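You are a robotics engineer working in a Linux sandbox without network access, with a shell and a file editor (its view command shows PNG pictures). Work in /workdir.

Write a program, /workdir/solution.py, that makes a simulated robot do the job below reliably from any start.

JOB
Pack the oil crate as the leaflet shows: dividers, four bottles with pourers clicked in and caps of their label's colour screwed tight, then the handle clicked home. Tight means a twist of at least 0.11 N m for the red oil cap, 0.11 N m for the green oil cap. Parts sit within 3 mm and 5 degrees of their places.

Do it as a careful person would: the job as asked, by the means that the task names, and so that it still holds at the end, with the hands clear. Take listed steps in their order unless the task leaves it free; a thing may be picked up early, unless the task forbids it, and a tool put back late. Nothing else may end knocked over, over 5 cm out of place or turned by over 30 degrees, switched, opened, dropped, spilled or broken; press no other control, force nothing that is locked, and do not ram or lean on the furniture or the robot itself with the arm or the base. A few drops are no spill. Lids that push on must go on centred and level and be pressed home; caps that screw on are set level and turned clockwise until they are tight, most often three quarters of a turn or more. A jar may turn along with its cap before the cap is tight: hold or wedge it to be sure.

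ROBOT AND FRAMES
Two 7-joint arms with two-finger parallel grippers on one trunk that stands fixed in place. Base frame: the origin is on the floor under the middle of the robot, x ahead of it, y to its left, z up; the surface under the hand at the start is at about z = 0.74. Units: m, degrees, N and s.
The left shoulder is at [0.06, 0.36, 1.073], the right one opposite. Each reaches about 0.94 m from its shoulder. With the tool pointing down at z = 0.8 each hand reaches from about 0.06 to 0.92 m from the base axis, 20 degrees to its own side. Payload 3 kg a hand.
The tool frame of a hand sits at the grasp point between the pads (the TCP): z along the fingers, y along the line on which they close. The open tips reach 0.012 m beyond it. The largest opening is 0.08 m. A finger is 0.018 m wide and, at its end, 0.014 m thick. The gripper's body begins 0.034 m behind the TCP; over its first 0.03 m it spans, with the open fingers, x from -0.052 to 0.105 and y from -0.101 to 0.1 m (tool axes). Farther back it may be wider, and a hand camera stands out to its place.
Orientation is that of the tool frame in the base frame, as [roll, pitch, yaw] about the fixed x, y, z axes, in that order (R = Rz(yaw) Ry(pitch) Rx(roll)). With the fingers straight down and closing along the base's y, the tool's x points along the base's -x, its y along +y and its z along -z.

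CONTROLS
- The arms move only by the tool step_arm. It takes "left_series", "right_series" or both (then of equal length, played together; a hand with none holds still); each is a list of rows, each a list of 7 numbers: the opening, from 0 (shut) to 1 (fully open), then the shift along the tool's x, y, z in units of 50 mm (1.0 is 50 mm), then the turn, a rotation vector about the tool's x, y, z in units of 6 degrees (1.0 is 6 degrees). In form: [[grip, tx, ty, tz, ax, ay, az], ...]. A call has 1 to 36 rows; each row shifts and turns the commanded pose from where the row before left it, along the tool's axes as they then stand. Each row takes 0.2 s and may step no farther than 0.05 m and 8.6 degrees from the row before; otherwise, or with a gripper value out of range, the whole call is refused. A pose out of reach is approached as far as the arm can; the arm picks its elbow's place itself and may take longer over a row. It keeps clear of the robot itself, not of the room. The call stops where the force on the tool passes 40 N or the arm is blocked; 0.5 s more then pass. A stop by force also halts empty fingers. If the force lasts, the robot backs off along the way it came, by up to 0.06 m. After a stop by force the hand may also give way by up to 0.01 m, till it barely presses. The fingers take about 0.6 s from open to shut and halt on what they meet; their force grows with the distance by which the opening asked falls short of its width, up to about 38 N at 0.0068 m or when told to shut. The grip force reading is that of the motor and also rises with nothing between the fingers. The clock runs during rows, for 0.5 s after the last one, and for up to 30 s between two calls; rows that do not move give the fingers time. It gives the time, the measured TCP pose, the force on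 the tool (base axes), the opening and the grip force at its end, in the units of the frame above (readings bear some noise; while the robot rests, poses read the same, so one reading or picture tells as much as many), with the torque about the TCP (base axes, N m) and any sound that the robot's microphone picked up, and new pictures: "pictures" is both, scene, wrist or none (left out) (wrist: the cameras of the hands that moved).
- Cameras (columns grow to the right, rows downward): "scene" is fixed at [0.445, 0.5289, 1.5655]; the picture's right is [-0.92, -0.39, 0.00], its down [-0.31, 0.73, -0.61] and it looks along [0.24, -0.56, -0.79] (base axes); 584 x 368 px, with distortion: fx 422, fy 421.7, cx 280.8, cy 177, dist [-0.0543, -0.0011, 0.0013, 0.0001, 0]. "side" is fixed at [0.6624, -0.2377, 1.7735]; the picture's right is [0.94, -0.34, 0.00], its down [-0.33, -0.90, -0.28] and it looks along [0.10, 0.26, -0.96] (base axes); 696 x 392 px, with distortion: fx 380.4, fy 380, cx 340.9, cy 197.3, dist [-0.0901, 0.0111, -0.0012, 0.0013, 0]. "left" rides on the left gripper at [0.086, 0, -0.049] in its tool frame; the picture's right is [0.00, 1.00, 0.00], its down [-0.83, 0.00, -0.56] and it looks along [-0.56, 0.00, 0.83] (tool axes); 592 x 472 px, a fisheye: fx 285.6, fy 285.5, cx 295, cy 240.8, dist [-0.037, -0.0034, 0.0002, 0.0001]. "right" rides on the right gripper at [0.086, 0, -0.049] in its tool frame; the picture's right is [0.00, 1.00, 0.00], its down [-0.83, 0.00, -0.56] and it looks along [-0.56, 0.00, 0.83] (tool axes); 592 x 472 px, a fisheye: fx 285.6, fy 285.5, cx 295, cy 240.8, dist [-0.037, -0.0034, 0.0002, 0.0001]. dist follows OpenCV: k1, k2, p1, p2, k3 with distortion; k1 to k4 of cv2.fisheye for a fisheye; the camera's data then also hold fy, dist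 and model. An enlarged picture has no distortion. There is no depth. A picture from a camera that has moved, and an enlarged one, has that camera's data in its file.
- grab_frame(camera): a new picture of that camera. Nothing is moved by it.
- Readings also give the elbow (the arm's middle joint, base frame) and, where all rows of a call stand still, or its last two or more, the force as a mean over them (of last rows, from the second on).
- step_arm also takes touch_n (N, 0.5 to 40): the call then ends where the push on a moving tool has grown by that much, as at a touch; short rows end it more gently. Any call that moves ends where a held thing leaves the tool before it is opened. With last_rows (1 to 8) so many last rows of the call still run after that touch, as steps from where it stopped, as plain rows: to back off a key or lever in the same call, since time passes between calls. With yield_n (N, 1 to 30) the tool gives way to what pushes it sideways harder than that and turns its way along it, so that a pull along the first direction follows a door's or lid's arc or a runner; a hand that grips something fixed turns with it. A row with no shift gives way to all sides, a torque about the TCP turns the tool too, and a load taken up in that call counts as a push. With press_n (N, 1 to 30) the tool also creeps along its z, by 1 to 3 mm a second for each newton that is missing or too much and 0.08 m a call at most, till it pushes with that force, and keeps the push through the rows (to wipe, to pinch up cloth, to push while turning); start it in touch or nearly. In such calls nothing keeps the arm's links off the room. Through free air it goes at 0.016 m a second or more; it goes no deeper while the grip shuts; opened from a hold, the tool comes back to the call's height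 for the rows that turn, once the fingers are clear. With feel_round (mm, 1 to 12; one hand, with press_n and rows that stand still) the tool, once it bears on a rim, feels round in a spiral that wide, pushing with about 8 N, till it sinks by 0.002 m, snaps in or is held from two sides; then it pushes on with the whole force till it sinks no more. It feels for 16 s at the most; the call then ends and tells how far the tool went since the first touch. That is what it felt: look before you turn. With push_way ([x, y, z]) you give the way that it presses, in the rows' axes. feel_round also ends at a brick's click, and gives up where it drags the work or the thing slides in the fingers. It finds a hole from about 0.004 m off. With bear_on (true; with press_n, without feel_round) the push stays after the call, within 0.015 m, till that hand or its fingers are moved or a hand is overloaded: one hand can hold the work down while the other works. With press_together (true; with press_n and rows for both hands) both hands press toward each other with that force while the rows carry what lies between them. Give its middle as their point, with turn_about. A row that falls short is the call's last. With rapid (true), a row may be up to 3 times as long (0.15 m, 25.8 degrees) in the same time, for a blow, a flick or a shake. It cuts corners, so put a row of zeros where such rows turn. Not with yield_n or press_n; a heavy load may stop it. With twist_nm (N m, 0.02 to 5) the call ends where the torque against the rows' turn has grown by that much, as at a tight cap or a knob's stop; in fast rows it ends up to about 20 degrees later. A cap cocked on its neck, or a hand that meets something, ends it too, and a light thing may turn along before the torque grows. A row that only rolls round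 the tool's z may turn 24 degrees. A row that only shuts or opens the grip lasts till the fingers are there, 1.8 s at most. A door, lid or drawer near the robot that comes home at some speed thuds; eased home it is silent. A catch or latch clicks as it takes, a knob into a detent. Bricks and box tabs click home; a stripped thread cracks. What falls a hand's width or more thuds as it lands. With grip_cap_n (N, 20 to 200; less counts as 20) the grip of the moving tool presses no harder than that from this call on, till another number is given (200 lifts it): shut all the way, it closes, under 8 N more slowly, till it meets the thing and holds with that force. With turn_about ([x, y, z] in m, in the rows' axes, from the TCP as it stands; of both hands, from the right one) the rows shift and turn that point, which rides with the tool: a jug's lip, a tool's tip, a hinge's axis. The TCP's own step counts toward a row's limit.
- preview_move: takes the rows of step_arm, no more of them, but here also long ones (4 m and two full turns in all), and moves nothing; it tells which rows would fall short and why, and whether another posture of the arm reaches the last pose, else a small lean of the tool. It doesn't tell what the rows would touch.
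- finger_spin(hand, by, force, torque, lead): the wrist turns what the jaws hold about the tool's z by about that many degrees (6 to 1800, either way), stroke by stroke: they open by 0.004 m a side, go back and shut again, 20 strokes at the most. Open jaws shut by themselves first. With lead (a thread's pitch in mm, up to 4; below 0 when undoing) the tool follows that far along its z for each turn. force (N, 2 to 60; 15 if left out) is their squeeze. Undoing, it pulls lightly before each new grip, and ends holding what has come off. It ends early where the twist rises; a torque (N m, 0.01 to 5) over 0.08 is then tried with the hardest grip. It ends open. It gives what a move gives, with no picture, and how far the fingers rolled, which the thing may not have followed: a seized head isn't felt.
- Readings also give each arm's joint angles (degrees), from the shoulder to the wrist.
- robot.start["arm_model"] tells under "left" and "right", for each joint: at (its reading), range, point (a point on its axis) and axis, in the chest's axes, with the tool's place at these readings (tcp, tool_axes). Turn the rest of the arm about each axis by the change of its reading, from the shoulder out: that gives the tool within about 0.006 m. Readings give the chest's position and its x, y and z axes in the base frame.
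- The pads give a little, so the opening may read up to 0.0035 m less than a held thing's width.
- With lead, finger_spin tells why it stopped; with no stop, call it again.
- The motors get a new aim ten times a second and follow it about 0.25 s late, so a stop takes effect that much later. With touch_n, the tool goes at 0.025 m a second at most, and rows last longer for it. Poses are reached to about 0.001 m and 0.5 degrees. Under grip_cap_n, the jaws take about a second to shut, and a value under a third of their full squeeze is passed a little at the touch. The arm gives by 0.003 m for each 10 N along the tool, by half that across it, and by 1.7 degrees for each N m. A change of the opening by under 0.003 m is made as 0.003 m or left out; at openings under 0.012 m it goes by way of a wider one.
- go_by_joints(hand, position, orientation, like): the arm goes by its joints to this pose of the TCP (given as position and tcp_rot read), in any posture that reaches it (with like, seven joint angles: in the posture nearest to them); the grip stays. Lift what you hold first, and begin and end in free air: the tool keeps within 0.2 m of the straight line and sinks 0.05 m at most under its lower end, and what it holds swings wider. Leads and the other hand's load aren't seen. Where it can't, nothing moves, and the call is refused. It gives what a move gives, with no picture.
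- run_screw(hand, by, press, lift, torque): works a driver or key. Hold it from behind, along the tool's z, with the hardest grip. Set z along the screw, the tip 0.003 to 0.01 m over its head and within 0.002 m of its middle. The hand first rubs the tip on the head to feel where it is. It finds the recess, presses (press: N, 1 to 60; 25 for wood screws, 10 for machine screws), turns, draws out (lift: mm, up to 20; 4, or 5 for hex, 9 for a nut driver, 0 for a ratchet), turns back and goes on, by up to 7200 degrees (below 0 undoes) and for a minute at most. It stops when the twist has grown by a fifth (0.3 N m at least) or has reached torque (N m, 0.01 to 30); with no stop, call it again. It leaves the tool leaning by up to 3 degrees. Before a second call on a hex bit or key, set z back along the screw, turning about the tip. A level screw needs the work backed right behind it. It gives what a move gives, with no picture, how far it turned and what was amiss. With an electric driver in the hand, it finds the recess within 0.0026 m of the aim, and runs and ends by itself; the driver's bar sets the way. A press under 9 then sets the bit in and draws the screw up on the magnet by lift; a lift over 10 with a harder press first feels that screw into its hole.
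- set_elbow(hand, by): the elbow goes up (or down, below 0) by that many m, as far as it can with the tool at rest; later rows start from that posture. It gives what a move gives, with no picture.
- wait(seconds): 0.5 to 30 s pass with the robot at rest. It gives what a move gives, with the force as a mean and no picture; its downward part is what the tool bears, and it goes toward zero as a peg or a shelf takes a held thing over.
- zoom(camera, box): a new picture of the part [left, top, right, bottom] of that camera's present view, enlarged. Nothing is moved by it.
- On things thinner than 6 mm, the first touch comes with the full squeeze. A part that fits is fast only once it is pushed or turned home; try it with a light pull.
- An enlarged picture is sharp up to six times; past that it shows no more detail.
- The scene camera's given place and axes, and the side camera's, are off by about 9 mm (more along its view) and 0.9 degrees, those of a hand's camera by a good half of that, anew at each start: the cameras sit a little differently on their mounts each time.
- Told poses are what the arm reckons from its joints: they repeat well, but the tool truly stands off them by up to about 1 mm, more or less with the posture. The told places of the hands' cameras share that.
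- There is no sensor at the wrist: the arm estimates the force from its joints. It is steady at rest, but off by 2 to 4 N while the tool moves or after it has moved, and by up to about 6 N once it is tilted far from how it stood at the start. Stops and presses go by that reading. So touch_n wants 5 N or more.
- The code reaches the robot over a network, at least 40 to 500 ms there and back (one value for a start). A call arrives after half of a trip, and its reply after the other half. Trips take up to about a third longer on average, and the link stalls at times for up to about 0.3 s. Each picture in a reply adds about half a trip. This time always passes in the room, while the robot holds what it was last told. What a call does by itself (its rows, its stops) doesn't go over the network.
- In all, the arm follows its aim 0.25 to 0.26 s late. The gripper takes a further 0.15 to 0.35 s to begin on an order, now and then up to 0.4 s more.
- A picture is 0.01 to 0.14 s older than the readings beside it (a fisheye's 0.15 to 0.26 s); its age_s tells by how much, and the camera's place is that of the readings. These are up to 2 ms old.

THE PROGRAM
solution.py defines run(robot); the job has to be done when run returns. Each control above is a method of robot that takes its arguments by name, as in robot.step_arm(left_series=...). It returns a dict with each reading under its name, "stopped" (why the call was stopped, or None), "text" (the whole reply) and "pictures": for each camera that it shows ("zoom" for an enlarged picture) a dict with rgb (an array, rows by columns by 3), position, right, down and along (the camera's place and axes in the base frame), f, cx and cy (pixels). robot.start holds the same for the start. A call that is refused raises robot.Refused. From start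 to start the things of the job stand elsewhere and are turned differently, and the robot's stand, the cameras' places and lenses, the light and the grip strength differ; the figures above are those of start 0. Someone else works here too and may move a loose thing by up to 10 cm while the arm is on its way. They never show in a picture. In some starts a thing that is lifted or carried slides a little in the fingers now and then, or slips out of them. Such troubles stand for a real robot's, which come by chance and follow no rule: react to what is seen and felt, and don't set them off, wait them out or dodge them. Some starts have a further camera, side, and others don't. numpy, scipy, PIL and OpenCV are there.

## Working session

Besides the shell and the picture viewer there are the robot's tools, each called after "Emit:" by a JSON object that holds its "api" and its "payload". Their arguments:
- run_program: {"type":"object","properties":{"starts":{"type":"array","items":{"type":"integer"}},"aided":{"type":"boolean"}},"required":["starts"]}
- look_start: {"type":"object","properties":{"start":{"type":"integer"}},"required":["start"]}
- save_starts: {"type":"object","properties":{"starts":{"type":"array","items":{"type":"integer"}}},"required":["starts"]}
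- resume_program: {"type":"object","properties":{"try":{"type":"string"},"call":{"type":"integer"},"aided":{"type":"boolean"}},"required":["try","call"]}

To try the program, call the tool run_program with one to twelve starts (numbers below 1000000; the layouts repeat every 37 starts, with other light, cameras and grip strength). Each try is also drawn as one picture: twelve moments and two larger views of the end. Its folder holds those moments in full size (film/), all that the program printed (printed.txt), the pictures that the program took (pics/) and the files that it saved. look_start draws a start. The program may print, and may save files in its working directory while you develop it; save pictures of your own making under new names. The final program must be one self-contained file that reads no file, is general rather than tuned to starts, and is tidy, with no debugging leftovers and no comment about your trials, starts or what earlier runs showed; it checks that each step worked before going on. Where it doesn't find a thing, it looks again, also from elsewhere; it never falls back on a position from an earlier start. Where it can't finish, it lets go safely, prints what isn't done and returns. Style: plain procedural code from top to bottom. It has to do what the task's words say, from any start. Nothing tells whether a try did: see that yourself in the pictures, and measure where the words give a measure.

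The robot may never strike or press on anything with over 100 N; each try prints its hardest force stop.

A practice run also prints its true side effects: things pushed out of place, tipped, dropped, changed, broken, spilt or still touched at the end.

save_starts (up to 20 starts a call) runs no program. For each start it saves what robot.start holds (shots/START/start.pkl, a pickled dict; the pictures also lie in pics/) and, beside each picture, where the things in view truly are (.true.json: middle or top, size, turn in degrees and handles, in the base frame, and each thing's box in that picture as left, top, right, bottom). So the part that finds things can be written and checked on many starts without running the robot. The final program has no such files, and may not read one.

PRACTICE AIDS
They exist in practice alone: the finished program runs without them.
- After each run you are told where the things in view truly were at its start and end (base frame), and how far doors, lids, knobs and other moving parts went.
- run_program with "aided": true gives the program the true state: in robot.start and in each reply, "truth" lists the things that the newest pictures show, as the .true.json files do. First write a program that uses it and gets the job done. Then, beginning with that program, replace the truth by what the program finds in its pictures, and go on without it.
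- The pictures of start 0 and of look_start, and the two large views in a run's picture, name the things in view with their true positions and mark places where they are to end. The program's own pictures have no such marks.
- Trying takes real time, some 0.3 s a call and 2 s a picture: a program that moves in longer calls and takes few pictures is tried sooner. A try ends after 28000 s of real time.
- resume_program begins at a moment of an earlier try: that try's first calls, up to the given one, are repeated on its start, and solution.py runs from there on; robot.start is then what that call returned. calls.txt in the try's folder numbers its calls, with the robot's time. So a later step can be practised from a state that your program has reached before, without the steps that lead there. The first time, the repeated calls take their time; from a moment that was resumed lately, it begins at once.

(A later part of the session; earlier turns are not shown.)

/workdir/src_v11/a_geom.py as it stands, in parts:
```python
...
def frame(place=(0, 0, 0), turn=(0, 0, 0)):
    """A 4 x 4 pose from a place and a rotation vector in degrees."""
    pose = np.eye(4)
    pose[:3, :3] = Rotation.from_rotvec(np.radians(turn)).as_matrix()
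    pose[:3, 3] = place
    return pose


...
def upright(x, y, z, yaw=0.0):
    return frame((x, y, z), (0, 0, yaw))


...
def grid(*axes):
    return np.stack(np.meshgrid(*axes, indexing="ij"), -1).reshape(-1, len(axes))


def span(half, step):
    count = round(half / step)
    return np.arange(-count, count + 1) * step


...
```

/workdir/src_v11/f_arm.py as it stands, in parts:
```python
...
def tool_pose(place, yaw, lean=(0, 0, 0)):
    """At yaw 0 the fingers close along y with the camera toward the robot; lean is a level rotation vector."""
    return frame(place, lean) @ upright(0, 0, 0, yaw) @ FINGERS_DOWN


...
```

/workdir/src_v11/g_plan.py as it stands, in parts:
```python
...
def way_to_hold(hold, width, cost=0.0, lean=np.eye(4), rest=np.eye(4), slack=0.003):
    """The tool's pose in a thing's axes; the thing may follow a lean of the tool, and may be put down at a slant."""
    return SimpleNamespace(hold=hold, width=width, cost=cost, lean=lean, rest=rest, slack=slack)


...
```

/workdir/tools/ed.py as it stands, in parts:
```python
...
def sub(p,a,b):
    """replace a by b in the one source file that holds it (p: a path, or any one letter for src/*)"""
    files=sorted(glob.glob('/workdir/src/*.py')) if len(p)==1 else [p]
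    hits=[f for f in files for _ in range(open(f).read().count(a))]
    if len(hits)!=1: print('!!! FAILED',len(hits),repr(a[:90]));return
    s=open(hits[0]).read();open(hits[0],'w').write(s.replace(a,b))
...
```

```bash
cd /workdir; cat src/a_geom.py; cat dev/py1.py
```

```text
"""Packs the oil crate: dividers, bottles, pourers, caps, then the handle.

The hand cameras are calibrated on the fingers and the crate. Parts are found by
colour in several views and measured by fitting their edges, before each grip and
again in the hand. Each step is checked by depth, force and sight. Units: m, degrees.
"""
from contextlib import suppress
from dataclasses import dataclass
from itertools import product
from types import SimpleNamespace

import cv2
import numpy as np
from scipy.spatial import cKDTree
from scipy.spatial.transform import Rotation

HANDS = ("left", "right")
SHOULDER = {"left": np.array([0.06, 0.36, 1.073]), "right": np.array([0.06, -0.36, 1.073])}
TABLE = 0.74
TRAY = TABLE + 0.005
UP = np.array([0.0, 0.0, 1.0])

# All that the program knows while it runs; run() fills it.
world = SimpleNamespace()


@dataclass(eq=False)
class Thing:
    kind: str
    pose: np.ndarray
    holder: str = None          # the hand that holds it
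    grip: np.ndarray = None     # its pose in the axes of that hand's tool
    origin: np.ndarray = None   # its pose before it was last taken
    seat: object = None         # where it is packed


def amended(record, **changes):
    return SimpleNamespace(**{**vars(record), **changes})


# ---------------------------------------------------------------- poses

def vec(*values):
    return np.array(values, float)


def heading(yaw):
    return vec(np.cos(np.radians(yaw)), np.sin(np.radians(yaw)), 0)


def bearing(v):
    return np.degrees(np.arctan2(v[1], v[0]))


def wrap(angle, period=360):
    return (angle + period / 2) % period - period / 2


def frame(place=(0, 0, 0), turn=(0, 0, 0)):
    """A 4 x 4 pose from a place and a rotation vector in degrees."""
    pose = np.eye(4)
    pose[:3, :3] = Rotation.from_rotvec(np.radians(turn)).as_matrix()
    pose[:3, 3] = place
    return pose


def frames(places, turns):
    poses = np.tile(np.eye(4), (len(places), 1, 1))
    poses[:, :3, :3], poses[:, :3, 3] = turns.as_matrix(), places
    return poses


def upright(x, y, z, yaw=0.0):
    return frame((x, y, z), (0, 0, yaw))


def inverse(pose):
    return np.linalg.inv(pose)


def apply(pose, points):
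    return np.asarray(points) @ pose[:3, :3].T + pose[:3, 3]


def shifted(pose, by):
    return frame(by) @ pose


def turn_of(pose):
    return np.degrees(Rotation.from_matrix(pose[:3, :3]).as_rotvec())


def turn_between(first, second):
    """The shortest turn from one direction to another, as a rotation vector."""
    axis = np.cross(first, second)
    return axis / (np.linalg.norm(axis) + 1e-12) * np.degrees(np.arccos(np.clip(first @ second, -1, 1)))


def tilt_of(pose):
    return np.degrees(np.arccos(np.clip(pose[2, 2], -1, 1)))


def slant_of(pose):
    return min(tilt_of(pose), 180 - tilt_of(pose))


def yaw_of(pose):
    return bearing(pose[:3, 0])


def apart(a, b):
    """Level distance between the places of two poses."""
    return np.linalg.norm(a[:2, 3] - b[:2, 3])


def grid(*axes):
    return np.stack(np.meshgrid(*axes, indexing="ij"), -1).reshape(-1, len(axes))


def span(half, step):
    count = round(half / step)
    return np.arange(-count, count + 1) * step


# ---------------------------------------------------------------- shapes of the parts

def prism(polygon, low, high, tint, pose=np.eye(4), smooth=False):
    """A convex solid: a polygon in mm, counter-clockwise, drawn out along z."""
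    polygon, low, high = np.array(polygon) / 1000, low / 1000, high / 1000
    count = len(polygon)
    sides = np.roll(polygon, -1, axis=0) - polygon
    normals = np.c_[sides[:, 1], -sides[:, 0], np.zeros(count)]
    normals = np.vstack([normals / np.linalg.norm(normals, axis=1)[:, None], -UP, UP]) @ pose[:3, :3].T
    foot = apply(pose, np.c_[polygon, np.full(count, low)])
    top = apply(pose, np.c_[polygon, np.full(count, high)])
    edges = []
    for i in range(count):
        j = (i + 1) % count
        edges += [(foot[i], foot[j], normals[i], normals[-2], False),
                  (top[i], top[j], normals[i], normals[-1], False),
                  (foot[j], top[j], normals[i], normals[j], smooth)]
    offsets = (normals * np.vstack([foot, foot[:1], top[:1]])).sum(1)
    return SimpleNamespace(normals=normals, offsets=offsets, edges=edges, tint=tint, corners=np.vstack([foot, top]))


def block(xs, ys, zs, tint=None, pose=np.eye(4)):
    (x0, x1), (y0, y1) = sorted(xs), sorted(ys)
    return prism([(x0, y0), (x1, y0), (x1, y1), (x0, y1)], *sorted(zs), tint, pose)


def drum(radius, low, high, tint, pose=np.eye(4)):
    return prism([radius * heading(a)[:2] for a in np.arange(0, 360, 15)], low, high, tint, pose, True)


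def rounded(half, radius, low, high, tint):
    polygon = [(half - radius) * 2 ** 0.5 * heading(45 + k)[:2] + radius * heading(k + a)[:2]
               for k in (0, 90, 180, 270) for a in (0, 30, 60, 90)]
    return prism(polygon, low, high, tint, smooth=True)


def depth_in(solid, points):
    return (solid.offsets - points @ solid.normals.T).min(-1)


def shape(solids, step):
    """Samples the edges of some solids, and fills them with points; solids without a tint show no edge."""
    rows, tints = [], []
    for solid in solids:
        for a, b, first, second, smooth in solid.edges if solid.tint else ():
            length = np.linalg.norm(b - a)
            count = max(1, round(length / step), min(4, int(length / 0.0012)) * (len(solid.edges) < 20))
            points = a + ((np.arange(count) + 0.5) / count)[:, None] * (b - a)
            for other in solids:
                if other is not solid and other.tint:
                    points = points[depth_in(other, points) < -1e-5]
            rows += [np.r_[point, (b - a) / length, first, second, smooth] for point in points]
            tints += [solid.tint] * len(points)
    rows = np.array(rows)
    corners = np.vstack([solid.corners for solid in solids])
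    low, high = corners.min(0), corners.max(0)
    cloud = grid(*[np.linspace(a + 1e-4, b - 1e-4, int((b - a) / 0.009) + 2) for a, b in zip(low, high)])
    cloud = cloud[np.any([depth_in(solid, cloud) > 0 for solid in solids], axis=0)]
    return SimpleNamespace(solids=solids, points=rows[:, :3], tangents=rows[:, 3:6],
                           faces=(rows[:, 6:9], rows[:, 9:12]), smooth=rows[:, 12] > 0,
                           tints=np.array(tints), main_tint=max(sorted(set(tints) - {"any"}), key=tints.count),
                           low=low, high=high, middle=(low + high) / 2,
                           hull=block(*1000 * np.array([low, high]).T), cloud=np.vstack([cloud, corners]))


def crate_shape():
    """The sockets lie on its x axis."""
    solids = [block((-52, 52), (-52, 52), (0, 8))]
    for k in range(4):
        side = upright(0, 0, 0, 90 * k)
        solids += [block((51.2, 60), (3.1, 60), (0, 66), "pine", side),
                   block((51.2, 60), (-51.2, -3.1), (0, 66), "pine", side),
                   block((54.9, 60), (-3.1, 3.1), (0, 66), "pine", side)]
        if k % 2 == 0:
            solids += [block((67, 70.5), (-14.3, 14.3), (31, 60), "brass", side),
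                       block((60, 67), (10.3, 14.3), (31, 60), "brass", side),
                       block((60, 67), (-14.3, -10.3), (31, 60), "brass", side)]
    return shape(solids, 0.005)


def divider_shape():
    """The slot opens toward its z axis."""
    half = [(3, 0), (54, 0), (54, 56), (5, 56), (3, 54)]
    halves = [prism(half, -2.5, 2.5, "pine", upright(0, 0, 0, yaw) @ frame(turn=(90, 0, 0))) for yaw in (0, 180)]
    return shape(halves + [block((-3, 3), (-2.5, 2.5), (0, 28), "pine")], 0.005)


def bottle_shape(colour):
    """The white labels face along its y axis."""
    labels = [block((-17, 17), (side * 22, side * 23.3), (40.5, 70.5), "any") for side in (1, -1)]
    return shape([rounded(22.5, 8, 0, 98, None), drum(15, 98, 112, None), drum(12.4, 112, 128, "glass"),
                  drum(8, 128.02, 128.04, "any"), rounded(23, 8, 28, 80, colour)] + labels, 0.004)


def cap_shape(colour):
    """Its glossy ends mirror the room; the mouth tells the lower one."""
    return shape([drum(12.25, -0.04, -0.02, "any"), drum(16, 0, 0.5, "any"), drum(16, 0.5, 29, colour),
                  drum(15.4, 29, 30, "any")], 0.004)


def handle_shape():
    bar = frame((0, 0, 0.15), (0, 90, 0))
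    return shape([block((60.5, 66), (-9, 9), (0, 160), "walnut"), block((-66, -60.5), (-9, 9), (0, 160), "walnut"),
                  drum(6.5, -60.5, 60.5, "walnut", bar)], 0.005)


SHAPES = {
    "crate": crate_shape(),
    "divider": divider_shape(),
    "red bottle": bottle_shape("red"),
    "green bottle": bottle_shape("green"),
    "pourer": shape([drum(6.2, 0, 1.5, None), drum(7.7, 1.5, 9, "white"), drum(11.4, 9, 12, "white"),
                     drum(6.6, 12, 23, "white"), drum(3, 23.02, 23.04, "any")], 0.003),
    "red cap": cap_shape("red"),
    "green cap": cap_shape("green"),
    "handle": handle_shape(),
}
from fv import *
load_state('076_start223',131)
c=world.crate;print(c.pose[:3,3],yaw_of(c.pose),farther_shoulder(c.pose[:3,3]))
around=obstacles(c)
for hand in HANDS:
    for way in holds(c):
        pick=c.pose@way.hold
        pts,own=around;local=apply(inverse(pick),pts);g=gaps_to_hand(local,way.width+.016)
        print(hand,pick[:3,3],'yaw %.0f'%angles_of(hand,pick)[0],'spare %.3f twist %.0f'%(spare_reach(hand,pick),off_middle(hand,pick)),'gap %.3f'%g.min(),own[g.argmin()] and own[g.argmin()].kind,pts[g.argmin()],rate(hand,pick,way.width+.016,around)[0])
print(len(all_pick_options(c)))
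```

```bash
cd /workdir; export OMP_NUM_THREADS=1 OPENBLAS_NUM_THREADS=1; cp -r src src_v12
PYTHONPATH=tools python - <<'E'
from ed import sub
sub('g','''        return [way_to_hold(upright(0, 0, 0, side) @ tool_pose((0.0556, along, 0.058), yaw), width)
                for side, along, yaw in grid(range(0, 360, 90), (-0.027, 0.027), (90, -90))]
''','''        return [way_to_hold(upright(0, 0, 0, side) @ tool_pose((0.0556, end * (0.027 + abs(pitch) / 6000), 0.058), yaw)
                            @ frame(turn=(0, pitch, 0)), width, 0.25 * abs(pitch))
                for side, end, yaw, pitch in grid(range(0, 360, 90), (1, -1), (90, -90), span(24, 12))]
''')
E
python build.py; cd dev; timeout 200 python py1.py | grep -v inf; cd ..; cat src/f_arm.py
```

```text
2439 lines
[ 0.849 -0.004  0.74 ] 11.286691576661028 0.8690676336709884
left [0.81  0.045 0.798] yaw -169 spare 0.022 twist 101 gap 0.050 None [0.804 0.108 0.752] 0.1810293618937443
left [0.808 0.044 0.798] yaw -169 spare 0.049 twist 101 gap 0.049 None [0.796 0.108 0.752] 0.1807455791717646
left [0.808 0.044 0.798] yaw 11 spare 0.049 twist 79 gap 0.010 green bottle [0.664 0.038 0.838] 0.5884033525763952
left [0.81  0.045 0.798] yaw 11 spare 0.022 twist 79 gap 0.027 green bottle [0.664 0.038 0.838] 0.11120303090128106
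left [0.789 0.015 0.798] yaw -79 spare 0.038 twist 8 gap 0.015 green bottle [0.664 0.038 0.838] 0.10693018999794453
left [0.789 0.013 0.798] yaw -79 spare 0.019 twist 8 gap 0.019 green bottle [0.665 0.024 0.817] 0.040369878796160164
right [0.808 0.044 0.798] yaw 191 spare 0.020 twist 118 gap 0.049 None [0.796 0.108 0.752] 0.2562954178788844
right [0.808 0.044 0.798] yaw 11 spare 0.020 twist 62 gap 0.010 green bottle [0.664 0.038 0.838] 0.5548042313440997
right [ 0.8   -0.043  0.798] yaw -79 spare 0.006 twist 147 gap 0.044 green bottle [ 0.799 -0.154  0.843] 1.2839986448796195
right [ 0.801 -0.045  0.798] yaw -79 spare 0.009 twist 147 gap 0.027 green bottle [ 0.799 -0.154  0.843] 1.04023159660452
right [ 0.801 -0.045  0.798] yaw 101 spare 0.009 twist 33 gap 0.000 green bottle [ 0.812 -0.171  0.822] 3.6771664664820842
right [ 0.8   -0.043  0.798] yaw 101 spare 0.006 twist 33 gap 0.000 green bottle [ 0.807 -0.156  0.843] 3.920041648618729
right [ 0.83  -0.065  0.798] yaw 11 spare 0.047 twist 55 gap 0.000 green bottle [ 0.802 -0.172  0.847] 3.0532058871215404
right [ 0.832 -0.064  0.798] yaw 11 spare 0.015 twist 55 gap 0.000 green bottle [ 0.81  -0.173  0.873] 3.3415907580869573
right [ 0.832 -0.064  0.798] yaw 191 spare 0.015 twist 125 gap 0.000 green bottle [ 0.81  -0.173  0.873] 3.5676170500741273
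right [ 0.83  -0.065  0.798] yaw 191 spare 0.047 twist 125 gap 0.000 green bottle [ 0.802 -0.172  0.847] 3.2790825318193995
16


# ---------------------------------------------------------------- moving the arms

HOME = {"left": (0.45, 0.45, 1.08), "right": (0.45, -0.45, 1.08)}
USUAL_POSTURE = [0, -25, 0, 144, 0, 62, 0]
SIDE = {"left": 1, "right": -1}
OTHER = {"left": "right", "right": "left"}
FINGERS_DOWN = frame(turn=(0, 180, 0))
FULL_OPENING = 0.08


class Trouble(Exception):
    """A step went wrong; a fresh look at the table may show how to go on."""


def tool_of(hand):
    pose = frame(world.reading[hand + "_position"])
    pose[:3, :3] = Rotation.from_euler("xyz", world.reading[hand + "_tcp_rot"], degrees=True).as_matrix()
    return pose


def width_of(hand):
    return world.reading[hand + "_gripper_width"]


def held_by(hand):
    return next((thing for thing in world.things if thing.holder == hand), None)


def ended_early(reply):
    return reply["stopped"] or "out of reach" in reply["text"]


def call(control, **arguments):
    """Uses one of the robot's controls, keeps its readings, and notices when a held thing is gone."""
    reply = getattr(world.robot, control)(**arguments)
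    world.reading.update(reply)
    for hand in HANDS:
        moved = hand + "_series" in arguments or arguments.get("hand") == hand
        if moved and (ended_early(reply) or "press_n" in arguments or control != "step_arm"):
            world.aim[hand] = tool_of(hand)
    for hand in HANDS:
        thing = held_by(hand)
        if thing:
            relocate(thing, tool_of(hand) @ thing.grip)
            if width_of(hand) < 0.5 * world.held_width[hand]:
                thing.holder = None
                if thing is not world.crate:
                    forget(thing)
                    world.dropped.append(Thing(thing.kind, thing.origin))
                raise Trouble(f"the {thing.kind} slipped out of the {hand} hand")
    return reply


def tool_pose(place, yaw, lean=(0, 0, 0)):
    """At yaw 0 the fingers close along y with the camera toward the robot; lean is a level rotation vector."""
    return frame(place, lean) @ upright(0, 0, 0, yaw) @ FINGERS_DOWN


def middle_yaw(hand, place):
    """The yaw at which the wrist's last joint is in the middle of its range."""
    return bearing(place - SHOULDER[hand]) - 45 * SIDE[hand]


def angles_of(hand, pose):
    """Yaw and lean of a tool pose; a yaw opposite the middle one counts to the side to which the wrist is wound."""
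    wound = SIDE[hand] * (world.reading[hand + "_joint angles"][6] + 45)
    lean, middle = turn_between(-UP, pose[:3, 2]), middle_yaw(hand, pose[:3, 3]) + 0.18 * wound
    return middle + wrap(yaw_of(frame(turn=-lean) @ pose @ FINGERS_DOWN) - middle), lean


def spare_reach(hand, pose):
    """How much farther from the shoulder the wrist could be."""
    along = pose[:3, 2]
    flange = pose[:3, 3] - 0.207 * along - SHOULDER[hand]
    return 0.719 - np.hypot(flange @ along, np.linalg.norm(np.cross(flange, along)) - 0.088)


def from_shoulders(places):
    """Level distances from the left shoulder and from the right."""
    return np.array([np.linalg.norm(places[..., :2] - SHOULDER[hand][:2], axis=-1) for hand in HANDS])


def steps_between(hand, start, goal, stride):
    (yaw, lean), (last_yaw, last_lean) = angles_of(hand, start), angles_of(hand, goal)
    way = goal[:3, 3] - start[:3, 3]
    count = int(max(np.linalg.norm(way) / stride, (abs(last_yaw - yaw) + np.linalg.norm(last_lean - lean)) / 8)) + 1
    return [tool_pose(start[:3, 3] + part * way, yaw + part * (last_yaw - yaw), lean + part * (last_lean - lean))
            for part in np.arange(1, count + 1) / count]


def still(hand, count):
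    return [[world.opening[hand] / FULL_OPENING, 0, 0, 0, 0, 0, 0]] * count


def turning(hand, step, count):
    """Rows that each roll the tool by so many degrees, clockwise as it looks along its fingers."""
    return [[world.opening[hand] / FULL_OPENING, 0, 0, 0, 0, 0, step / 6]] * count


def rows_along(hand, poses):
    steps = [inverse(last) @ pose for last, pose in zip([world.aim[hand]] + poses, poses)]
    return [[float(value) for value in (world.opening[hand] / FULL_OPENING, *step[:3, 3] / 0.05, *turn_of(step) / 6)]
            for step in steps]


def poses_through(hand, goals, stride):
    """Steps that lead from the present aim through the poses, with a pause at each corner."""
    poses = []
    for goal in goals:
        poses += poses[-1:] + steps_between(hand, poses[-1] if poses else world.aim[hand], goal, stride)
    return poses


def rows_through(hand, goals, stride=0.04):
    return rows_along(hand, poses_through(hand, goals, stride))


def play(series, pictures="none", **options):
    """Plays rows for one hand or both; returns the last reply."""
    count = max(map(len, series.values()))
    for first in range(0, count, 36):
        parts = {hand: (rows + still(hand, count))[:count][first:first + 36] for hand, rows in series.items()}
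        for hand, rows in parts.items():
            for row in np.array(rows):
                world.aim[hand] = world.aim[hand] @ frame(0.05 * row[1:4], 6 * row[4:])
        reply = call("step_arm", **{hand + "_series": rows for hand, rows in parts.items()}, **options,
                     pictures=pictures if first + 36 >= count else "none")
        if reply["stopped"] and not options:
            raise Trouble(f"the arm was stopped: {reply['stopped']}")
        if ended_early(reply):
            break
    return reply


def is_at(hand, goal, place_within, turn_within):
    miss = inverse(tool_of(hand)) @ goal
    return abs(miss[:3, 3]).max() < place_within and abs(turn_of(miss)).max() < turn_within


def move(hand, *goals, stride=0.04, pictures="none"):
    """Moves through the poses and makes sure that the last one is reached.

    Rows are relative, so the aim kept here is drawn halfway toward the reading each time, lest it drift.
    """
    for attempt in range(3):
        reply = play({hand: rows_through(hand, goals, stride) + still(hand, 2 * (pictures != "none"))}, pictures)
        if not goals or is_at(hand, goals[-1], 0.0025, 1.2):
            drift = inverse(world.aim[hand]) @ tool_of(hand)
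            world.aim[hand] = world.aim[hand] @ frame(drift[:3, 3] / 2, turn_of(drift) / 2)
            return reply
        world.aim[hand] = tool_of(hand)
        goals = route_down(hand, goals[-1])[attempt:]
    raise Trouble(f"the {hand} arm doesn't reach its aim")


def move_exactly(hand, goal):
    for _ in range(4):
        move(hand, goal)
        if is_at(hand, goal, 0.0006, 0.35):
            break


def can_reach(hand, *goals):
    poses = poses_through(hand, goals, 0.04)
    rows = rows_along(hand, poses[::-(len(poses) // 36 + 1)][::-1])
    return "short" not in world.robot.preview_move(**{hand + "_series": rows})["text"]


def feel(hand, by, force):
    """Moves slowly till something is touched; tells whether it was."""
    return bool(play({hand: rows_through(hand, [shifted(world.aim[hand], by)], 0.004)}, touch_n=force)["stopped"])


def lift(hand, height):
    play({hand: rows_through(hand, [shifted(world.aim[hand], height * UP)], 0.02)})


def is_held_up(hand):
    return tool_of(hand)[2, 3] - world.aim[hand][2, 3] > 0.0016


def wiggle(hand):
    """Slides the tool round in a small level spiral and back to its middle."""
    spiral = [shifted(world.aim[hand], 0.000125 * k * heading(40 * k)) for k in (*range(4, 25), 12, 0)]
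    play({hand: rows_along(hand, spiral)})


def set_opening(hand, opening):
    world.opening[hand] = min(opening, FULL_OPENING)
    play({hand: still(hand, 1)})


def view_from(hand, picture):
    return make_view(hand, picture, world.reading[hand + "_position"], width_of(hand))


def look(hand, *goals):
    """Moves through the poses, if any, and takes a picture at rest."""
    return view_from(hand, move(hand, *goals, pictures="wrist")["pictures"][hand])


def enlarge(view, points):
    """A new, enlarged picture of these points from where the view was taken."""
    spots, size = project(view, points), vec(*view.image.shape[1::-1])
    half = np.clip(np.ptp(spots, axis=0).max() / 2 + 12, 140, 200)
    middle = np.clip((spots.min(0) + spots.max(0)) / 2, half, size - half)
    box = [int(value) for value in (*(middle - half), *(middle + half))]
    return view_from(view.hand, call("zoom", camera=view.hand, box=box)["pictures"]["zoom"])
```

```bash
cd /workdir; cat src/h_look.py; cat runs/076_start223/log.txt | tail -40; grep -n "" runs/076_start223/calls.txt | sed -n 78,135p | cut -c1-160
```

```text
# ---------------------------------------------------------------- keeping track of things

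# Poses of the right hand for looking over the table (x, y, yaw, lean); the left hand mirrors them.
SURVEY = [(0.66, -0.34, -75, (0, 0, 0)), (0.60, -0.32, 0, (0, 15, 0)), (0.80, -0.32, 0, (0, -12, 0)),
          (0.70, -0.28, 80, (15, 0, 0)), (0.76, -0.32, 170, (0, 0, 0))]

# How far a held thing is searched for, and how far it is likely to have slid: shifts and turns in the tool's axes.
# A held divider is seen only edge-on, which tells too little.
GRIP_RANGES = {"bottle": (0, 0, 0.003, 3, 8, 6), "pourer": (0.003, 0, 0.002, 0, 12, 0), "cap": (0.003, 0, 0, 0, 10, 0),
               "handle": (0.006, 0, 0, 8, 5, 0), "pinch": (0.006, 0, 0.003, 8, 10, 0)}
GRIP_SPREADS = {"bottle": (0.001, 0.0003, 0.001, 1, 2, 3), "pourer": (0.001, 0.0003, 0.001, 1, 3, 0),
                "cap": (0.001, 0.0003, 0.0002, 1, 3, 0), "handle": (0.002, 0.0003, 0.001, 4, 2, 0.5),
                "pinch": (0.003, 0.0005, 0.002, 3, 4, 1)}


def survey(attempt):
    """Pictures of the table from both hands; each further attempt takes them from other places."""
    aside = 0.06 * heading(137 * attempt) * (attempt > 0)
    views = []
    for x, y, yaw, lean in SURVEY:
        goals = {"right": tool_pose(vec(x, y, 1.03) + aside, yaw, lean),
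                 "left": tool_pose(vec(x, -0.14 - y, 1.03) + aside, -yaw, vec(*lean) * (-1, 1, 1))}
        series = {hand: rows_through(hand, [within_reach(hand, goals[hand])], 0.045) + still(hand, 2) for hand in HANDS}
        pictures = play(series, "wrist")["pictures"]
        views += [view_from(hand, pictures[hand]) for hand in HANDS]
    return views


def parent_of(seat):
    return seat.below.part if seat.below else world.crate


def seat_pose(seat):
    return parent_of(seat).pose @ seat.pose


def cloud_in(seat):
    return apply(seat_pose(seat), SHAPES[seat.kind].cloud)


def open_seats():
    """The seats of the present step that still need work."""
    seats = [seat for seat in world.seats if not seat.done]
    return [seat for seat in seats if seat.stage == seats[0].stage]


def loose_things():
    return [thing for thing in world.things if thing is not world.crate and not thing.seat]


def relocate(thing, pose):
    """Notes a thing's new pose, and that of all that is packed in it."""
    change = pose @ inverse(thing.pose)
    for other in world.things:
        if other.seat and parent_of(other.seat) is thing:
            relocate(other, change @ other.pose)
    thing.pose = pose


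def forget(thing):
    world.things.remove(thing)
    if thing.seat:
        thing.seat.part = None


def put_on_level(thing):
    """Sets the height of a loose thing by the surface on which it rests."""
    points = cloud_of(thing)
    lowest = points[:, 2].min()
    gap = level_at(points[points[:, 2] < lowest + 0.002].mean(0)) - lowest
    if abs(gap) < (0.01 if is_round(thing) or slant_of(thing.pose) < 12 else 0.004):
        relocate(thing, shifted(thing.pose, gap * UP))


def locate(thing, views, shift, turn, rise, least=FAIR_FIT):
    """Measures a resting thing anew close to where it was; tells whether it is there."""
    pose, quality = fit_resting(thing, views, shift, turn, rise)
    if quality < CLEAR_FIT[family(thing)] and not thing.seat:
        wider = fit_resting(thing, views, 2.5 * shift, 2.5 * turn, rise)
        pose, quality = max((pose, quality + 0.03), wider, key=lambda fit: fit[1])
    if quality > least[family(thing)]:
        relocate(thing, pose)
    return quality > least[family(thing)]


def check_crate(view):
    if not locate(world.crate, [view], 0.006, 4, 0.001):
        raise Trouble("the crate isn't where it was")


def measure_grip(thing, views, sort=None):
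    """Measures how a thing sits in the fingers; tells whether it was seen."""
    sort, before = sort or family(thing), thing.grip
    ranges, spreads = vec(*GRIP_RANGES[sort]), vec(*GRIP_SPREADS[sort])

    def fit_from(slip, searching=True):
        thing.grip = slip @ before
        grip, quality, count = fit_pose(thing, views, searching * ranges, spreads, np.eye(4))
        return quality * min(1, count / 20), grip

    quality, grip = max(fit_from(np.eye(4)), fit_from(np.eye(4), False), key=lambda fit: fit[0])
    if quality < max(0.56, CLEAR_FIT[family(thing)]):
        ranges[2], spreads[[0, 2]] = 0.003, 0.002
        asides = [0] if ranges[0] else span(0.005, 0.005)
        slips = [frame((aside, 0, sunk), (0, pitch, 0))
                 for aside, sunk, pitch in grid(asides, 0.005 + span(0.01, 0.005), span(14, 14))]
        quality, grip = max([(quality + 0.1, grip), *map(fit_from, slips)], key=lambda fit: fit[0])
    thing.grip = grip if quality > 0.45 else before
    thing.pose = tool_of(thing.holder) @ thing.grip
    return quality > 0.45


def calibrate(views):
    """Finds out how the hand cameras sit and see, and finds the crate on the way."""
    own = {hand: [view for view in views if view.hand == hand] for hand in HANDS}
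    for hand in HANDS:
        calibrate_on_fingers(hand, own[hand])
        measure_wood(hand, own[hand])
    if find_missing(views, "crate"):
        world.crate = world.things[0]
        for hand in HANDS:
            calibrate_on_crate(hand, own[hand])


def find_crate_again(views):
    """Looks for a crate that has been moved, with all that is in it; tells whether it was found."""
    crate, things = world.crate, world.things
    world.things = [thing for thing in things if thing.holder]
    found = find_missing(views, "crate")
    world.things = things
    if found:
        turn = wrap(yaw_of(found[0].pose) - yaw_of(crate.pose), 180)
        relocate(crate, upright(*found[0].pose[:3, 3], yaw_of(crate.pose) + turn))
    return bool(found) and locate(crate, nearest_views(crate, views, 4), 0.004, 3, 0.002)


def has_strayed(hand, limit=60):
    """Tells of an empty arm whether its elbow has wandered far from the usual posture, in which it reads truest."""
    return abs(world.reading[hand + "_joint angles"][2]) > limit and not held_by(hand)


def send_home(hand):
    home = tool_pose(HOME[hand], 0)
    play({hand: rows_through(hand, route(hand, home))})
    if has_strayed(hand, 25) and tool_of(hand)[2, 3] > 1.02:
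        with suppress(world.robot.Refused):
            call("go_by_joints", hand=hand, position=list(HOME[hand]), orientation=[180, 0, 180], like=USUAL_POSTURE)
    if not is_at(hand, home, 0.01, 5):
        move(hand, *route(hand, home))


def make_way_for(hand):
    for either in HANDS:
        if has_strayed(either) or either in world.busy - {hand}:
            send_home(either)
    world.busy = {hand}


def close_view(hand, place, turn):
    """A picture from as close over a place as there is room, with the wrist turned this far from its middle."""
    poses = [within_reach(hand, tool_pose(place + rise * UP, middle_yaw(hand, place) + turn))
             for rise in np.arange(0.06, 0.25, 0.02)]
    points = obstacles()[0]
    clear = (pose for pose in poses if gaps_to_hand(apply(inverse(pose), points), FULL_OPENING).min() > 0.02)
    return look(hand, *route(hand, next(clear, poses[-1])))


def inspect(thing, earlier_views=()):
    """Looks closely at how a thing rests near its place: from two sides, then from others till it is made out."""
    place = middle_of(thing)
    hand, area = "left" if place[1] > -0.05 else "right", area_around(place, 0.06 + SHAPES[thing.kind].high[2] / 2)
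    make_way_for(hand)
    world.opening[hand] = FULL_OPENING
    for turns in ((-50, 50), (115, 15), (-15, -115)):
        views = [close_view(hand, place, turn) for turn in turns]
        forget(thing)
        if is_round(thing):
            found = find_missing(views, thing.kind, area)
        else:
            found = accept(fallen_fits([*views, *earlier_views], thing.kind, area, [thing.pose]), GOOD_FIT)
        if found:
            put_on_level(found[0])
            return
        world.things.append(thing)
    forget(thing)
    raise Trouble(f"the {thing.kind} can't be made out")


def find_in_seat(seat, views):
    """Looks whether a missing part has dropped into this seat."""
    thing, fits = Thing(seat.kind, None, seat=seat), []
    for height in (0, 0.005, 0.01, 0.015):
        thing.pose = shifted(seat_pose(seat), height * UP)
        fits.append(fit_resting(thing, nearest_views(thing, views, 4), 0.002, 2, 0.003))
    thing.pose, quality = max(fits, key=lambda fit: fit[1])
    if quality > GOOD_FIT[family(thing)]:
        seat.part = thing
        world.things.append(thing)


def hangs_cocked(divider, views):
    """Looks whether a divider in truth hangs with one end on the crate's rim; if so, it counts as loose there."""
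    seated, fits = divider.pose, []
    seated_quality = fit_resting(divider, views, 0.004, 4, 0.003)[1]
    for pitch in span(30, 10):
        aslant = turned_in_place("divider", seat_pose(divider.seat), (0, pitch, 0))
        divider.pose = shifted(aslant, (0.058 - 0.001 * abs(pitch)) * UP)
        pivot = divider.pose @ frame(SHAPES["divider"].middle)
        fits.append(fit_pose(divider, views, (0.008, 0, 0.008, 0, 6, 0), (0.005, 0.001, 0.005, 1, 5, 1), pivot))
    divider.pose, quality, _ = max(fits, key=lambda fit: fit[1])
    if quality < seated_quality + 0.1:
        divider.pose = seated
        return False
    divider.seat.part, divider.seat = None, None
    return True


def tell_dividers_apart(views):
    """Settles which way up the standing dividers are; where their slots hardly show, as the open seats want them."""
    dividers = [thing for thing in loose_things() if thing.kind == "divider" and slant_of(thing.pose) < 20]
    wanted = {tilt_of(seat.pose) > 90 for seat in world.seats if seat.kind == "divider" and not seat.part}
    fits = []
    for divider in dividers:
        fits.append([])
        for pose in (divider.pose, turned_in_place("divider", divider.pose, (180, 0, 0))):
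            divider.pose = pose
            fits[-1].append(fit_resting(divider, nearest_views(divider, views, 8), 0, 0))

    def merit(choice):
        return sum(quality for _, quality in choice) + 0.05 * len(wanted & {tilt_of(pose) > 90 for pose, _ in choice})

    for divider, (pose, _) in zip(dividers, max(product(*fits), key=merit)):
        divider.pose = pose


def take_stock(views):
    """Brings the list of things up to date; returns the kinds that are still missing."""
    world.trays = find_trays(views, cells_of(AREA)) or world.trays
    if not (locate(world.crate, nearest_views(world.crate, views, 4), 0.008, 8, 0.002) or find_crate_again(views)):
        return ["crate"]
    unsure = []
    for thing in world.things:
        if thing is not world.crate and not (thing.seat and thing.seat.done):
            least = FAIR_FIT if thing.seat else CLEAR_FIT
            if not locate(thing, nearest_views(thing, views, 4), 0.008, 8, 0.002, least):
                unsure.append(thing)
    for thing in unsure:
        forget(thing)
    for seat in open_seats():
        if not seat.part and missing_count(seat.kind):
            find_in_seat(seat, views)
    for kind in COUNTS:
        find_missing(views, kind, hints=[thing.pose for thing in unsure + world.dropped[-1:] if thing.kind == kind])
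    tell_dividers_apart(views)
    for thing in world.things:
        if not thing.seat:
            put_on_level(thing)
    return [kind for kind in COUNTS if missing_count(kind)]


def look_over_table():
    for hand in HANDS:
        world.opening[hand] = FULL_OPENING
        lift(hand, max(0, 1.03 - tool_of(hand)[2, 3]))
    for hand in filter(has_strayed, HANDS):
        send_home(hand)
    world.busy = set(HANDS)
    for attempt in range(4):
        views = survey(attempt)
        if not world.crate:
            calibrate(views)
        missing = take_stock(views) if world.crate else ["crate"]
        if not missing:
            break
    else:
        raise Trouble("can't find: " + ", ".join(missing))
    if not world.stands:
        world.stands = [(thing.pose.copy(), *STANDS[thing.kind]) for thing in world.things if thing.kind in STANDS]
    map_table(views)
    for thing in list(world.things):
        leans = not is_round(thing) and slant_of(thing.pose) > (12 if thing.kind == "divider" else 0.1)
        if not thing.seat and (is_toppled(thing) or leans):
            inspect(thing, views)
98 358s     r  {'touch_n': 8} [0.6676, -0.0433, 1.0414] [-133.8, -35.6, 8.6] F [0.7, -1.5, -2.3] w 0.042 []
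103 371s     l go_by_joints {'hand': 'left', 'position': [0.45, 0.45, 1.08], 'orientation': [180, 0, 180], 'like': [0, -25, 0, 144, 0, 62, 0]} [0.4499, 0.4499, 1.0801] [-180.0, 0.1, -179.9] F [1.1, 1.1, 1.6] w 0.0547 []
103 371s   width 0.0257 J r [133.2, -56.6, -102.9, 118.1, -30.6, 11.9, -172.0]
107 382s   grip green bottle True q 0.29 n 334 wide 0.74 change [ 1.1 -0.1  7.7] [ 0.3 -0.8  0.4] err [ 0.4 -0.2  1.5] yaw -0.5 tilt 0.8/1
109 398s     r  {'touch_n': 6} [0.6434, 0.0233, 0.8698] [179.6, -0.8, -134.6] F [2.1, 1.0, -3.5] w 0.0226 ['stopped in row 4 (right hand): TOUCH']
112 402s   locate green bottle True q 0.71 n 176 moved [-0.2  0.6  0.2] err [ 0.7 -0.3  0.2] yaw -1.1 tilt 0.0/0
112 402s STATE stage 0 cpu 114
112 402s DRAG False [0. 0.] turn 0
112 402s TROUBLE no way is found to pack a divider
114 407s     r  {} [0.6438, 0.0235, 1.0038] [179.8, -0.9, -134.9] F [0.4, -0.2, -2.4] w 0.08 ['right SHORT: row 5 (row 5: joint 1 at its end (1 is at the shoulder); short by 0.007 m and 0.0 degrees)']
115 408s     r  {} [0.6448, 0.0208, 1.0127] [179.9, -0.9, -135.0] F [0.0, 0.7, -0.2] w 0.08 ['right SHORT: row 1 (row 1: joint 1 at its end (1 is at the shoulder); short by 0.028 m and 0.0 degrees)']
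116 409s     r  {} [0.6457, 0.0201, 1.0213] [179.5, -0.6, -135.5] F [0.5, 0.4, -2.0] w 0.08 ['right SHORT: row 1 (row 1: joint 1 at its end (1 is at the shoulder); short by 0.025 m and 0.0 degrees)']
122 430s STOCK missing [] []
122 430s STATE stage 0 cpu 119
122 430s DRAG False [0. 0.] turn 0
122 430s TROUBLE no way is found to pack a divider
126 446s     r go_by_joints {'hand': 'right', 'position': [0.45, -0.45, 1.08], 'orientation': [180, 0, 180], 'like': [0, -25, 0, 144, 0, 62, 0]} [0.4497, -0.4495, 1.0802] [179.9, 0.2, -179.8] F [-0.3, -0.2, -1.3] w 0.08 []
131 468s STOCK missing [] []
131 468s STATE stage 0 cpu 124
131 468s DRAG False [0. 0.] turn 0
131 468s TROUBLE no way is found to pack a divider
138 496s STOCK missing [] []
138 496s STATE stage 0 cpu 130
138 496s DRAG False [0. 0.] turn 0
138 496s TROUBLE no way is found to pack a divider
145 526s STOCK missing [] []
145 526s STATE stage 0 cpu 135
145 526s DRAG False [0. 0.] turn 0
145 526s TROUBLE no way is found to pack a divider
152 556s STOCK missing [] []
152 556s STATE stage 0 cpu 140
152 556s DRAG False [0. 0.] turn 0
152 556s TROUBLE no way is found to pack a divider
159 585s STOCK missing [] []
159 585s STATE stage 0 cpu 145
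159 585s DRAG False [0. 0.] turn 0
159 585s TROUBLE no way is found to pack a divider
166 614s STOCK missing [] []
166 614s STATE stage 0 cpu 151
170 614s VERDICT 16 ['divider OUT', 'divider OUT', 'red bottle OUT', 'red bottle OUT', 'green bottle OUT', 'green bottle OUT', 'pourer OUT', 'red cap OUT', 'pourer OUT', 'red cap OUT', 'pourer OUT', 'green cap OUT', 'pourer OUT', 'green cap OUT', 'handle OUT']
78:78 277.8 s step_arm
79:79 280.2 s step_arm
80:80 284.3 s step_arm
81:81 288.6 s step_arm
82:82 301.6 s step_arm
83:83 305.8 s step_arm
84:84 310.1 s step_arm
85:85 326.4 s preview_move
86:86 326.7 s preview_move
87:87 327.2 s preview_move
88:88 327.5 s preview_move
89:89 329.8 s step_arm
90:90 331.0 s step_arm
91:91 333.2 s step_arm
92:92 335.1 s step_arm
93:93 336.2 s step_arm
94:94 343.0 s step_arm
95:95 352.3 s step_arm
96:96 354.2 s step_arm
97:97 355.5 s step_arm
98:98 357.8 s step_arm
99:99 359.6 s step_arm
100:100 361.2 s step_arm
101:101 362.8 s step_arm
102:102 368.2 s step_arm
103:103 371.1 s go_by_joints
104:104 372.3 s step_arm
105:105 380.6 s step_arm
106:106 382.5 s step_arm
107:107 382.9 s zoom
108:108 396.4 s step_arm
109:109 397.9 s step_arm
110:110 399.1 s step_arm
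111:111 400.4 s step_arm
112:112 401.6 s step_arm
113:113 404.9 s step_arm
114:114 406.7 s step_arm
115:115 407.7 s step_arm
116:116 408.7 s step_arm
117:117 412.5 s step_arm
118:118 415.7 s step_arm
119:119 419.6 s step_arm
120:120 422.0 s step_arm
121:121 426.1 s step_arm
122:122 430.3 s step_arm
123:123 436.0 s step_arm
124:124 437.0 s step_arm
125:125 442.8 s step_arm
126:126 445.9 s go_by_joints
127:127 453.3 s step_arm
128:128 457.1 s step_arm
129:129 459.6 s step_arm
130:130 463.6 s step_arm
131:131 467.8 s step_arm
132:132 473.3 s step_arm
133:133 474.2 s step_arm
134:134 481.6 s step_arm
135:135 485.5 s step_arm
```

```bash
cd /workdir; export OMP_NUM_THREADS=1 OPENBLAS_NUM_THREADS=1; python build.py dev stop=2 resume=076_start223:131; awk 'length>120' src/*.py; cat build.py
```

```text
2600 lines
"""build.py [dev] [stop=N] [resume=TRY:CALL] [relook] [extra files...]: concatenates src/*.py (and dev files) into solution.py"""
import glob,sys,base64
text=''.join(open(f).read() for f in sorted(glob.glob('/workdir/src/[a-z]_*.py')))
for a in sys.argv[1:]:
    if a.startswith('stop='): text+='\nSTOP_STAGE=%s\n'%a[5:]
    if a=='relook': text+='\nRELOOK=True\n'
    if a.startswith('resume='):
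        t,n=a[7:].split(':');text+='\nRESUME=(%d,%r)\n'%(int(n),base64.b64encode(open('/workdir/runs/%s/state%04d.pkl'%(t,int(n)),'rb').read()))
if 'dev' in sys.argv: text+='\n\n'+open('/workdir/dev/hook.py').read()
for f in sys.argv[1:]:
    if f.endswith('.py'): text+='\n\n'+open(f).read()
open('/workdir/solution.py','w').write(text)
compile(text,'solution.py','exec');print(len(text.split('\n')),'lines')
```

Emit:
{"api": "resume_program", "payload": {"try": "076_start223", "call": 131, "aided": true}}

```text
start 223: the program ran to its end; ended at 595 s after 66 calls; force stops 0; side effects: none; picture: runs/077_start223/film.png
truly, at the start (base frame, m): oil gift crate middle [0.775, -0.036, 0.773], turned 8.0 degrees; slotted divider middle [0.845, 0.235, 0.773], turned -90.0 degrees; slotted divider middle [0.89, 0.235, 0.773], turned -90.0 degrees; sesame oil bottle middle [0.791, 0.284, 0.809], turned -55.0 degrees; sesame oil bottle middle [0.806, -0.286, 0.809], turned 61.0 degrees; perilla oil bottle middle [0.792, 0.179, 0.809], turned 33.0 degrees; perilla oil bottle middle [0.801, -0.182, 0.809], turned 46.0 degrees; oil pourer middle [0.7, 0.263, 0.756], turned -90.0 degrees; red oil cap middle [0.654, 0.2, 0.76], turned 135.0 degrees; oil pourer middle [0.695, -0.287, 0.756], turned -89.0 degrees; red oil cap middle [0.663, -0.175, 0.76], turned -89.0 degrees; oil pourer middle [0.719, 0.182, 0.756], turned -169.0 degrees; green oil cap middle [0.603, 0.269, 0.755], turned -14.0 degrees; oil pourer middle [0.694, -0.231, 0.756], turned -89.0 degrees; green oil cap middle [0.811, -0.421, 0.755], turned 86.0 degrees; crate handle middle [0.875, -0.254, 0.825], turned -89.0 degrees
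truly, at the end (base frame, m): oil gift crate middle [0.688, -0.005, 0.773], turned 11.0 degrees; slotted divider middle [0.688, -0.005, 0.776], turned 11.0 degrees; slotted divider middle [0.688, -0.006, 0.776], turned -79.0 degrees; sesame oil bottle middle [0.772, 0.424, 0.804], turned -60.0 degrees; sesame oil bottle middle [0.806, -0.286, 0.809], turned 61.0 degrees; perilla oil bottle middle [0.681, 0.391, 0.804], turned 180.0 degrees; perilla oil bottle middle [0.801, -0.182, 0.809], turned 46.0 degrees; oil pourer middle [0.667, 0.261, 0.756], turned -91.0 degrees; red oil cap middle [0.62, 0.197, 0.76], turned 135.0 degrees; oil pourer middle [0.695, -0.287, 0.756], turned -89.0 degrees; red oil cap middle [0.663, -0.175, 0.76], turned -89.0 degrees; oil pourer middle [0.686, 0.18, 0.756], turned -169.0 degrees; green oil cap middle [0.63, 0.317, 0.76], turned -35.0 degrees; oil pourer middle [0.694, -0.231, 0.756], turned -89.0 degrees; green oil cap middle [0.811, -0.421, 0.755], turned 86.0 degrees; crate handle middle [0.875, -0.254, 0.825], turned -89.0 degrees
VERDICT 16 13
```

```bash
cd /workdir; cat runs/077_start223/log.txt | cut -c1-220 | head -60
```

```text
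131 468s STATE stage 0 cpu 0
133 476s     r go_by_joints {'hand': 'right', 'position': [0.45, -0.45, 1.08], 'orientation': [180, 0, 180], 'like': [0, -25, 0, 144, 0, 62, 0]} [0.4501, -0.45, 1.0801] [-180.0, 0.1, -179.9] F [1.5, -0.6, 0.0] w 0.08 []
134 476s TAKE left green bottle [0.642, 0.023, 0.861] yaw -59 lean 0 -> table [0.682, 0.393, 0.861] yaw -60 lean 0 cost 0.0
135 482s   locate green bottle True q 0.76 n 182 moved [0.2 0.5 0.2] err [0.8 0.9 0.3] yaw -0.1 tilt 0.0/0
138 486s     l  {'touch_n': 8} [0.642, 0.0234, 0.8618] [179.9, -0.1, 120.8] F [0.5, 1.3, 2.0] w 0.0417 []
139 488s   width 0.0263 J l [4.9, 40.2, 28.8, 97.8, -24.1, 48.1, -14.9]
142 494s   grip green bottle True q 0.74 n 364 wide 0.40 change [0.6 0.1 3.6] [-0.3 -0.9  3.3] err [0.6 1.6 0.4] yaw 0.7 tilt 0.7/1
144 497s     l  {'touch_n': 6} [0.683, 0.3918, 0.8667] [-179.6, -0.2, 123.2] F [-0.1, -0.7, -2.1] w 0.026 ['stopped in row 4 (left hand): TOUCH']
147 501s   locate green bottle True q 0.78 n 182 moved [ 0.3 -1.7  0.2] err [1.  0.7 0.3] yaw -0.5 tilt 0.0/0
147 501s STATE stage 0 cpu 1
147 501s TAKE left crate [0.789, 0.013, 0.798] yaw -79 lean 12 -> table [0.629, 0.013, 0.798] yaw -79 lean 12 cost 3.0
148 505s   locate crate True q 0.83 n 322 moved [-0.5  1.3  0.2] err [0.6 1.3 0.2] yaw 0.3 tilt 0.0/0
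152 511s     l  {'touch_n': 8} [0.7881, 0.0147, 0.7981] [-179.9, 11.9, 101.0] F [2.1, -0.1, 0.8] w 0.025 []
153 512s   width 0.0088 J l [9.1, 70.4, 27.2, 53.9, -18.9, 53.4, -50.6]
156 518s     l  {'touch_n': 6} [0.6297, 0.0141, 0.7984] [179.9, 11.9, 101.0] F [0.3, 1.0, -1.6] w 0.0088 ['stopped in row 6 (left hand): TOUCH']
159 522s   locate crate True q 0.81 n 343 moved [0.8 0.  0. ] err [0.9 1.  0. ] yaw 0.0 tilt 0.0/0
159 522s STATE stage 0 cpu 2
159 522s TAKE left divider [0.811, 0.242, 0.792] yaw -89 lean 6 -> seat [0.69, -0.004, 0.795] yaw 11 lean 0 cost 3.4
160 526s   locate divider True q 0.81 n 142 moved [-1.7  0.8  0. ] err [0.5 1.4 0.1] yaw 0.6 tilt 0.1/0
162 530s     l  {'touch_n': 8} [0.8107, 0.243, 0.7918] [176.0, -0.2, 90.7] F [0.1, 0.1, 1.3] w 0.0229 []
163 531s   width 0.0047 J l [-7.1, 60.2, 23.1, 71.7, -27.3, 49.3, -67.3]
165 537s   locate crate True q 0.86 n 367 moved [-0.1 -0.3 -0. ] err [ 0.7  0.6 -0. ] yaw 0.4 tilt 0.0/0
166 539s   locate crate True q 0.87 n 368 moved [ 0.1 -0.1  0.1] err [0.8 0.5 0.1] yaw -0.0 tilt 0.0/0
168 542s     l  {'touch_n': 8} [0.6888, -0.0049, 0.8572] [180.0, -0.4, -168.9] F [1.6, 1.3, 1.4] w 0.0047 []
171 549s     l  {'touch_n': 6} [0.6891, -0.0054, 0.7953] [180.0, -0.4, -169.0] F [-1.7, 0.4, 2.0] w 0.0047 ['stopped in row 16 (left hand): TOUCH']
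171 549s   EASE divider True h 0.3 J l [21.7, 53.2, 10.9, 79.6, -11.3, 48.5, 46.9] wiggles []
175 557s   locate crate True q 0.87 n 359 moved [-0.3 -0.3  0.2] err [0.5 0.2 0.3] yaw -0.1 tilt 0.0/0
175 557s   locate divider True q 0.67 n 192 moved [-0.3  0.4 -0.2] err [1.2 0.6 0.1] yaw -0.1 tilt 0.0/0
175 557s   HOME divider True [-0.3  0.4  0. ] ([0.689, -0.005], 11.0)
175 557s STATE stage 1 cpu 5
175 557s TAKE left divider [0.853, 0.263, 0.792] yaw -89 lean 1 -> seat [0.684, 0.023, 0.795] yaw -79 lean 0 cost 2.8
176 562s   locate divider True q 0.68 n 131 moved [-0.6  0.6 -0. ] err [-3.2  1.2  0. ] yaw 0.4 tilt 178.5/172
180 567s     l  {'touch_n': 8} [0.853, 0.2639, 0.7925] [178.4, 0.1, 90.6] F [0.3, 1.3, 0.7] w 0.0227 []
181 568s   width 0.0046 J l [-2.6, 72.8, 20.9, 45.5, -22.5, 63.1, -75.5]
183 573s   locate crate True q 0.85 n 317 moved [ 0.   0.3 -0.3] err [ 0.5  0.6 -0. ] yaw -0.1 tilt 0.0/0
184 575s   locate crate True q 0.85 n 316 moved [-0.1 -0.4  0.2] err [0.4 0.2 0.2] yaw 0.0 tilt 0.0/0
186 578s     l  {'touch_n': 8} [0.6836, 0.0233, 0.8571] [179.9, 0.1, 101.1] F [-0.1, 1.4, 1.4] w 0.0046 []
189 584s     l  {'touch_n': 6} [0.6841, 0.0237, 0.7957] [179.9, 0.0, 101.1] F [0.4, -0.1, 2.1] w 0.0046 ['stopped in row 15 (left hand): TOUCH']
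189 584s   EASE divider True h 0.1 J l [8.4, 52.6, 24.7, 85.5, -26.6, 47.8, -36.2] wiggles []
193 592s   locate crate True q 0.82 n 316 moved [ 0.   0.2 -0.1] err [1.4 0.3 0.1] yaw 0.0 tilt 0.0/0
193 592s   locate divider True q 0.77 n 157 moved [-0.1  0.5 -0.4] err [ 1.3  0.8 -0.4] yaw 90.0 tilt 180.0/0
193 592s   HOME divider True [-0.1  0.5  0. ] ([0.688, -0.005], 11.0)
193 592s STATE stage 2 cpu 7
197 592s VERDICT 16 ['red bottle OUT', 'red bottle OUT', 'green bottle OUT', 'green bottle OUT', 'pourer OUT', 'red cap OUT', 'pourer OUT', 'red cap OUT', 'pourer OUT', 'green cap OUT', 'pourer OUT', 'green cap OUT', 'ha
```

```bash
cd /workdir; python build.py; awk 'length>120' solution.py; python /tmp/unused.py; cp -r src src_v13; cp solution.py dev/solution_v13.py
```

```text
2439 lines
unused globals ['run']
dups set()
unused imports set()
move unused set() undefined {'stride', 'pictures'} shadows set()
```

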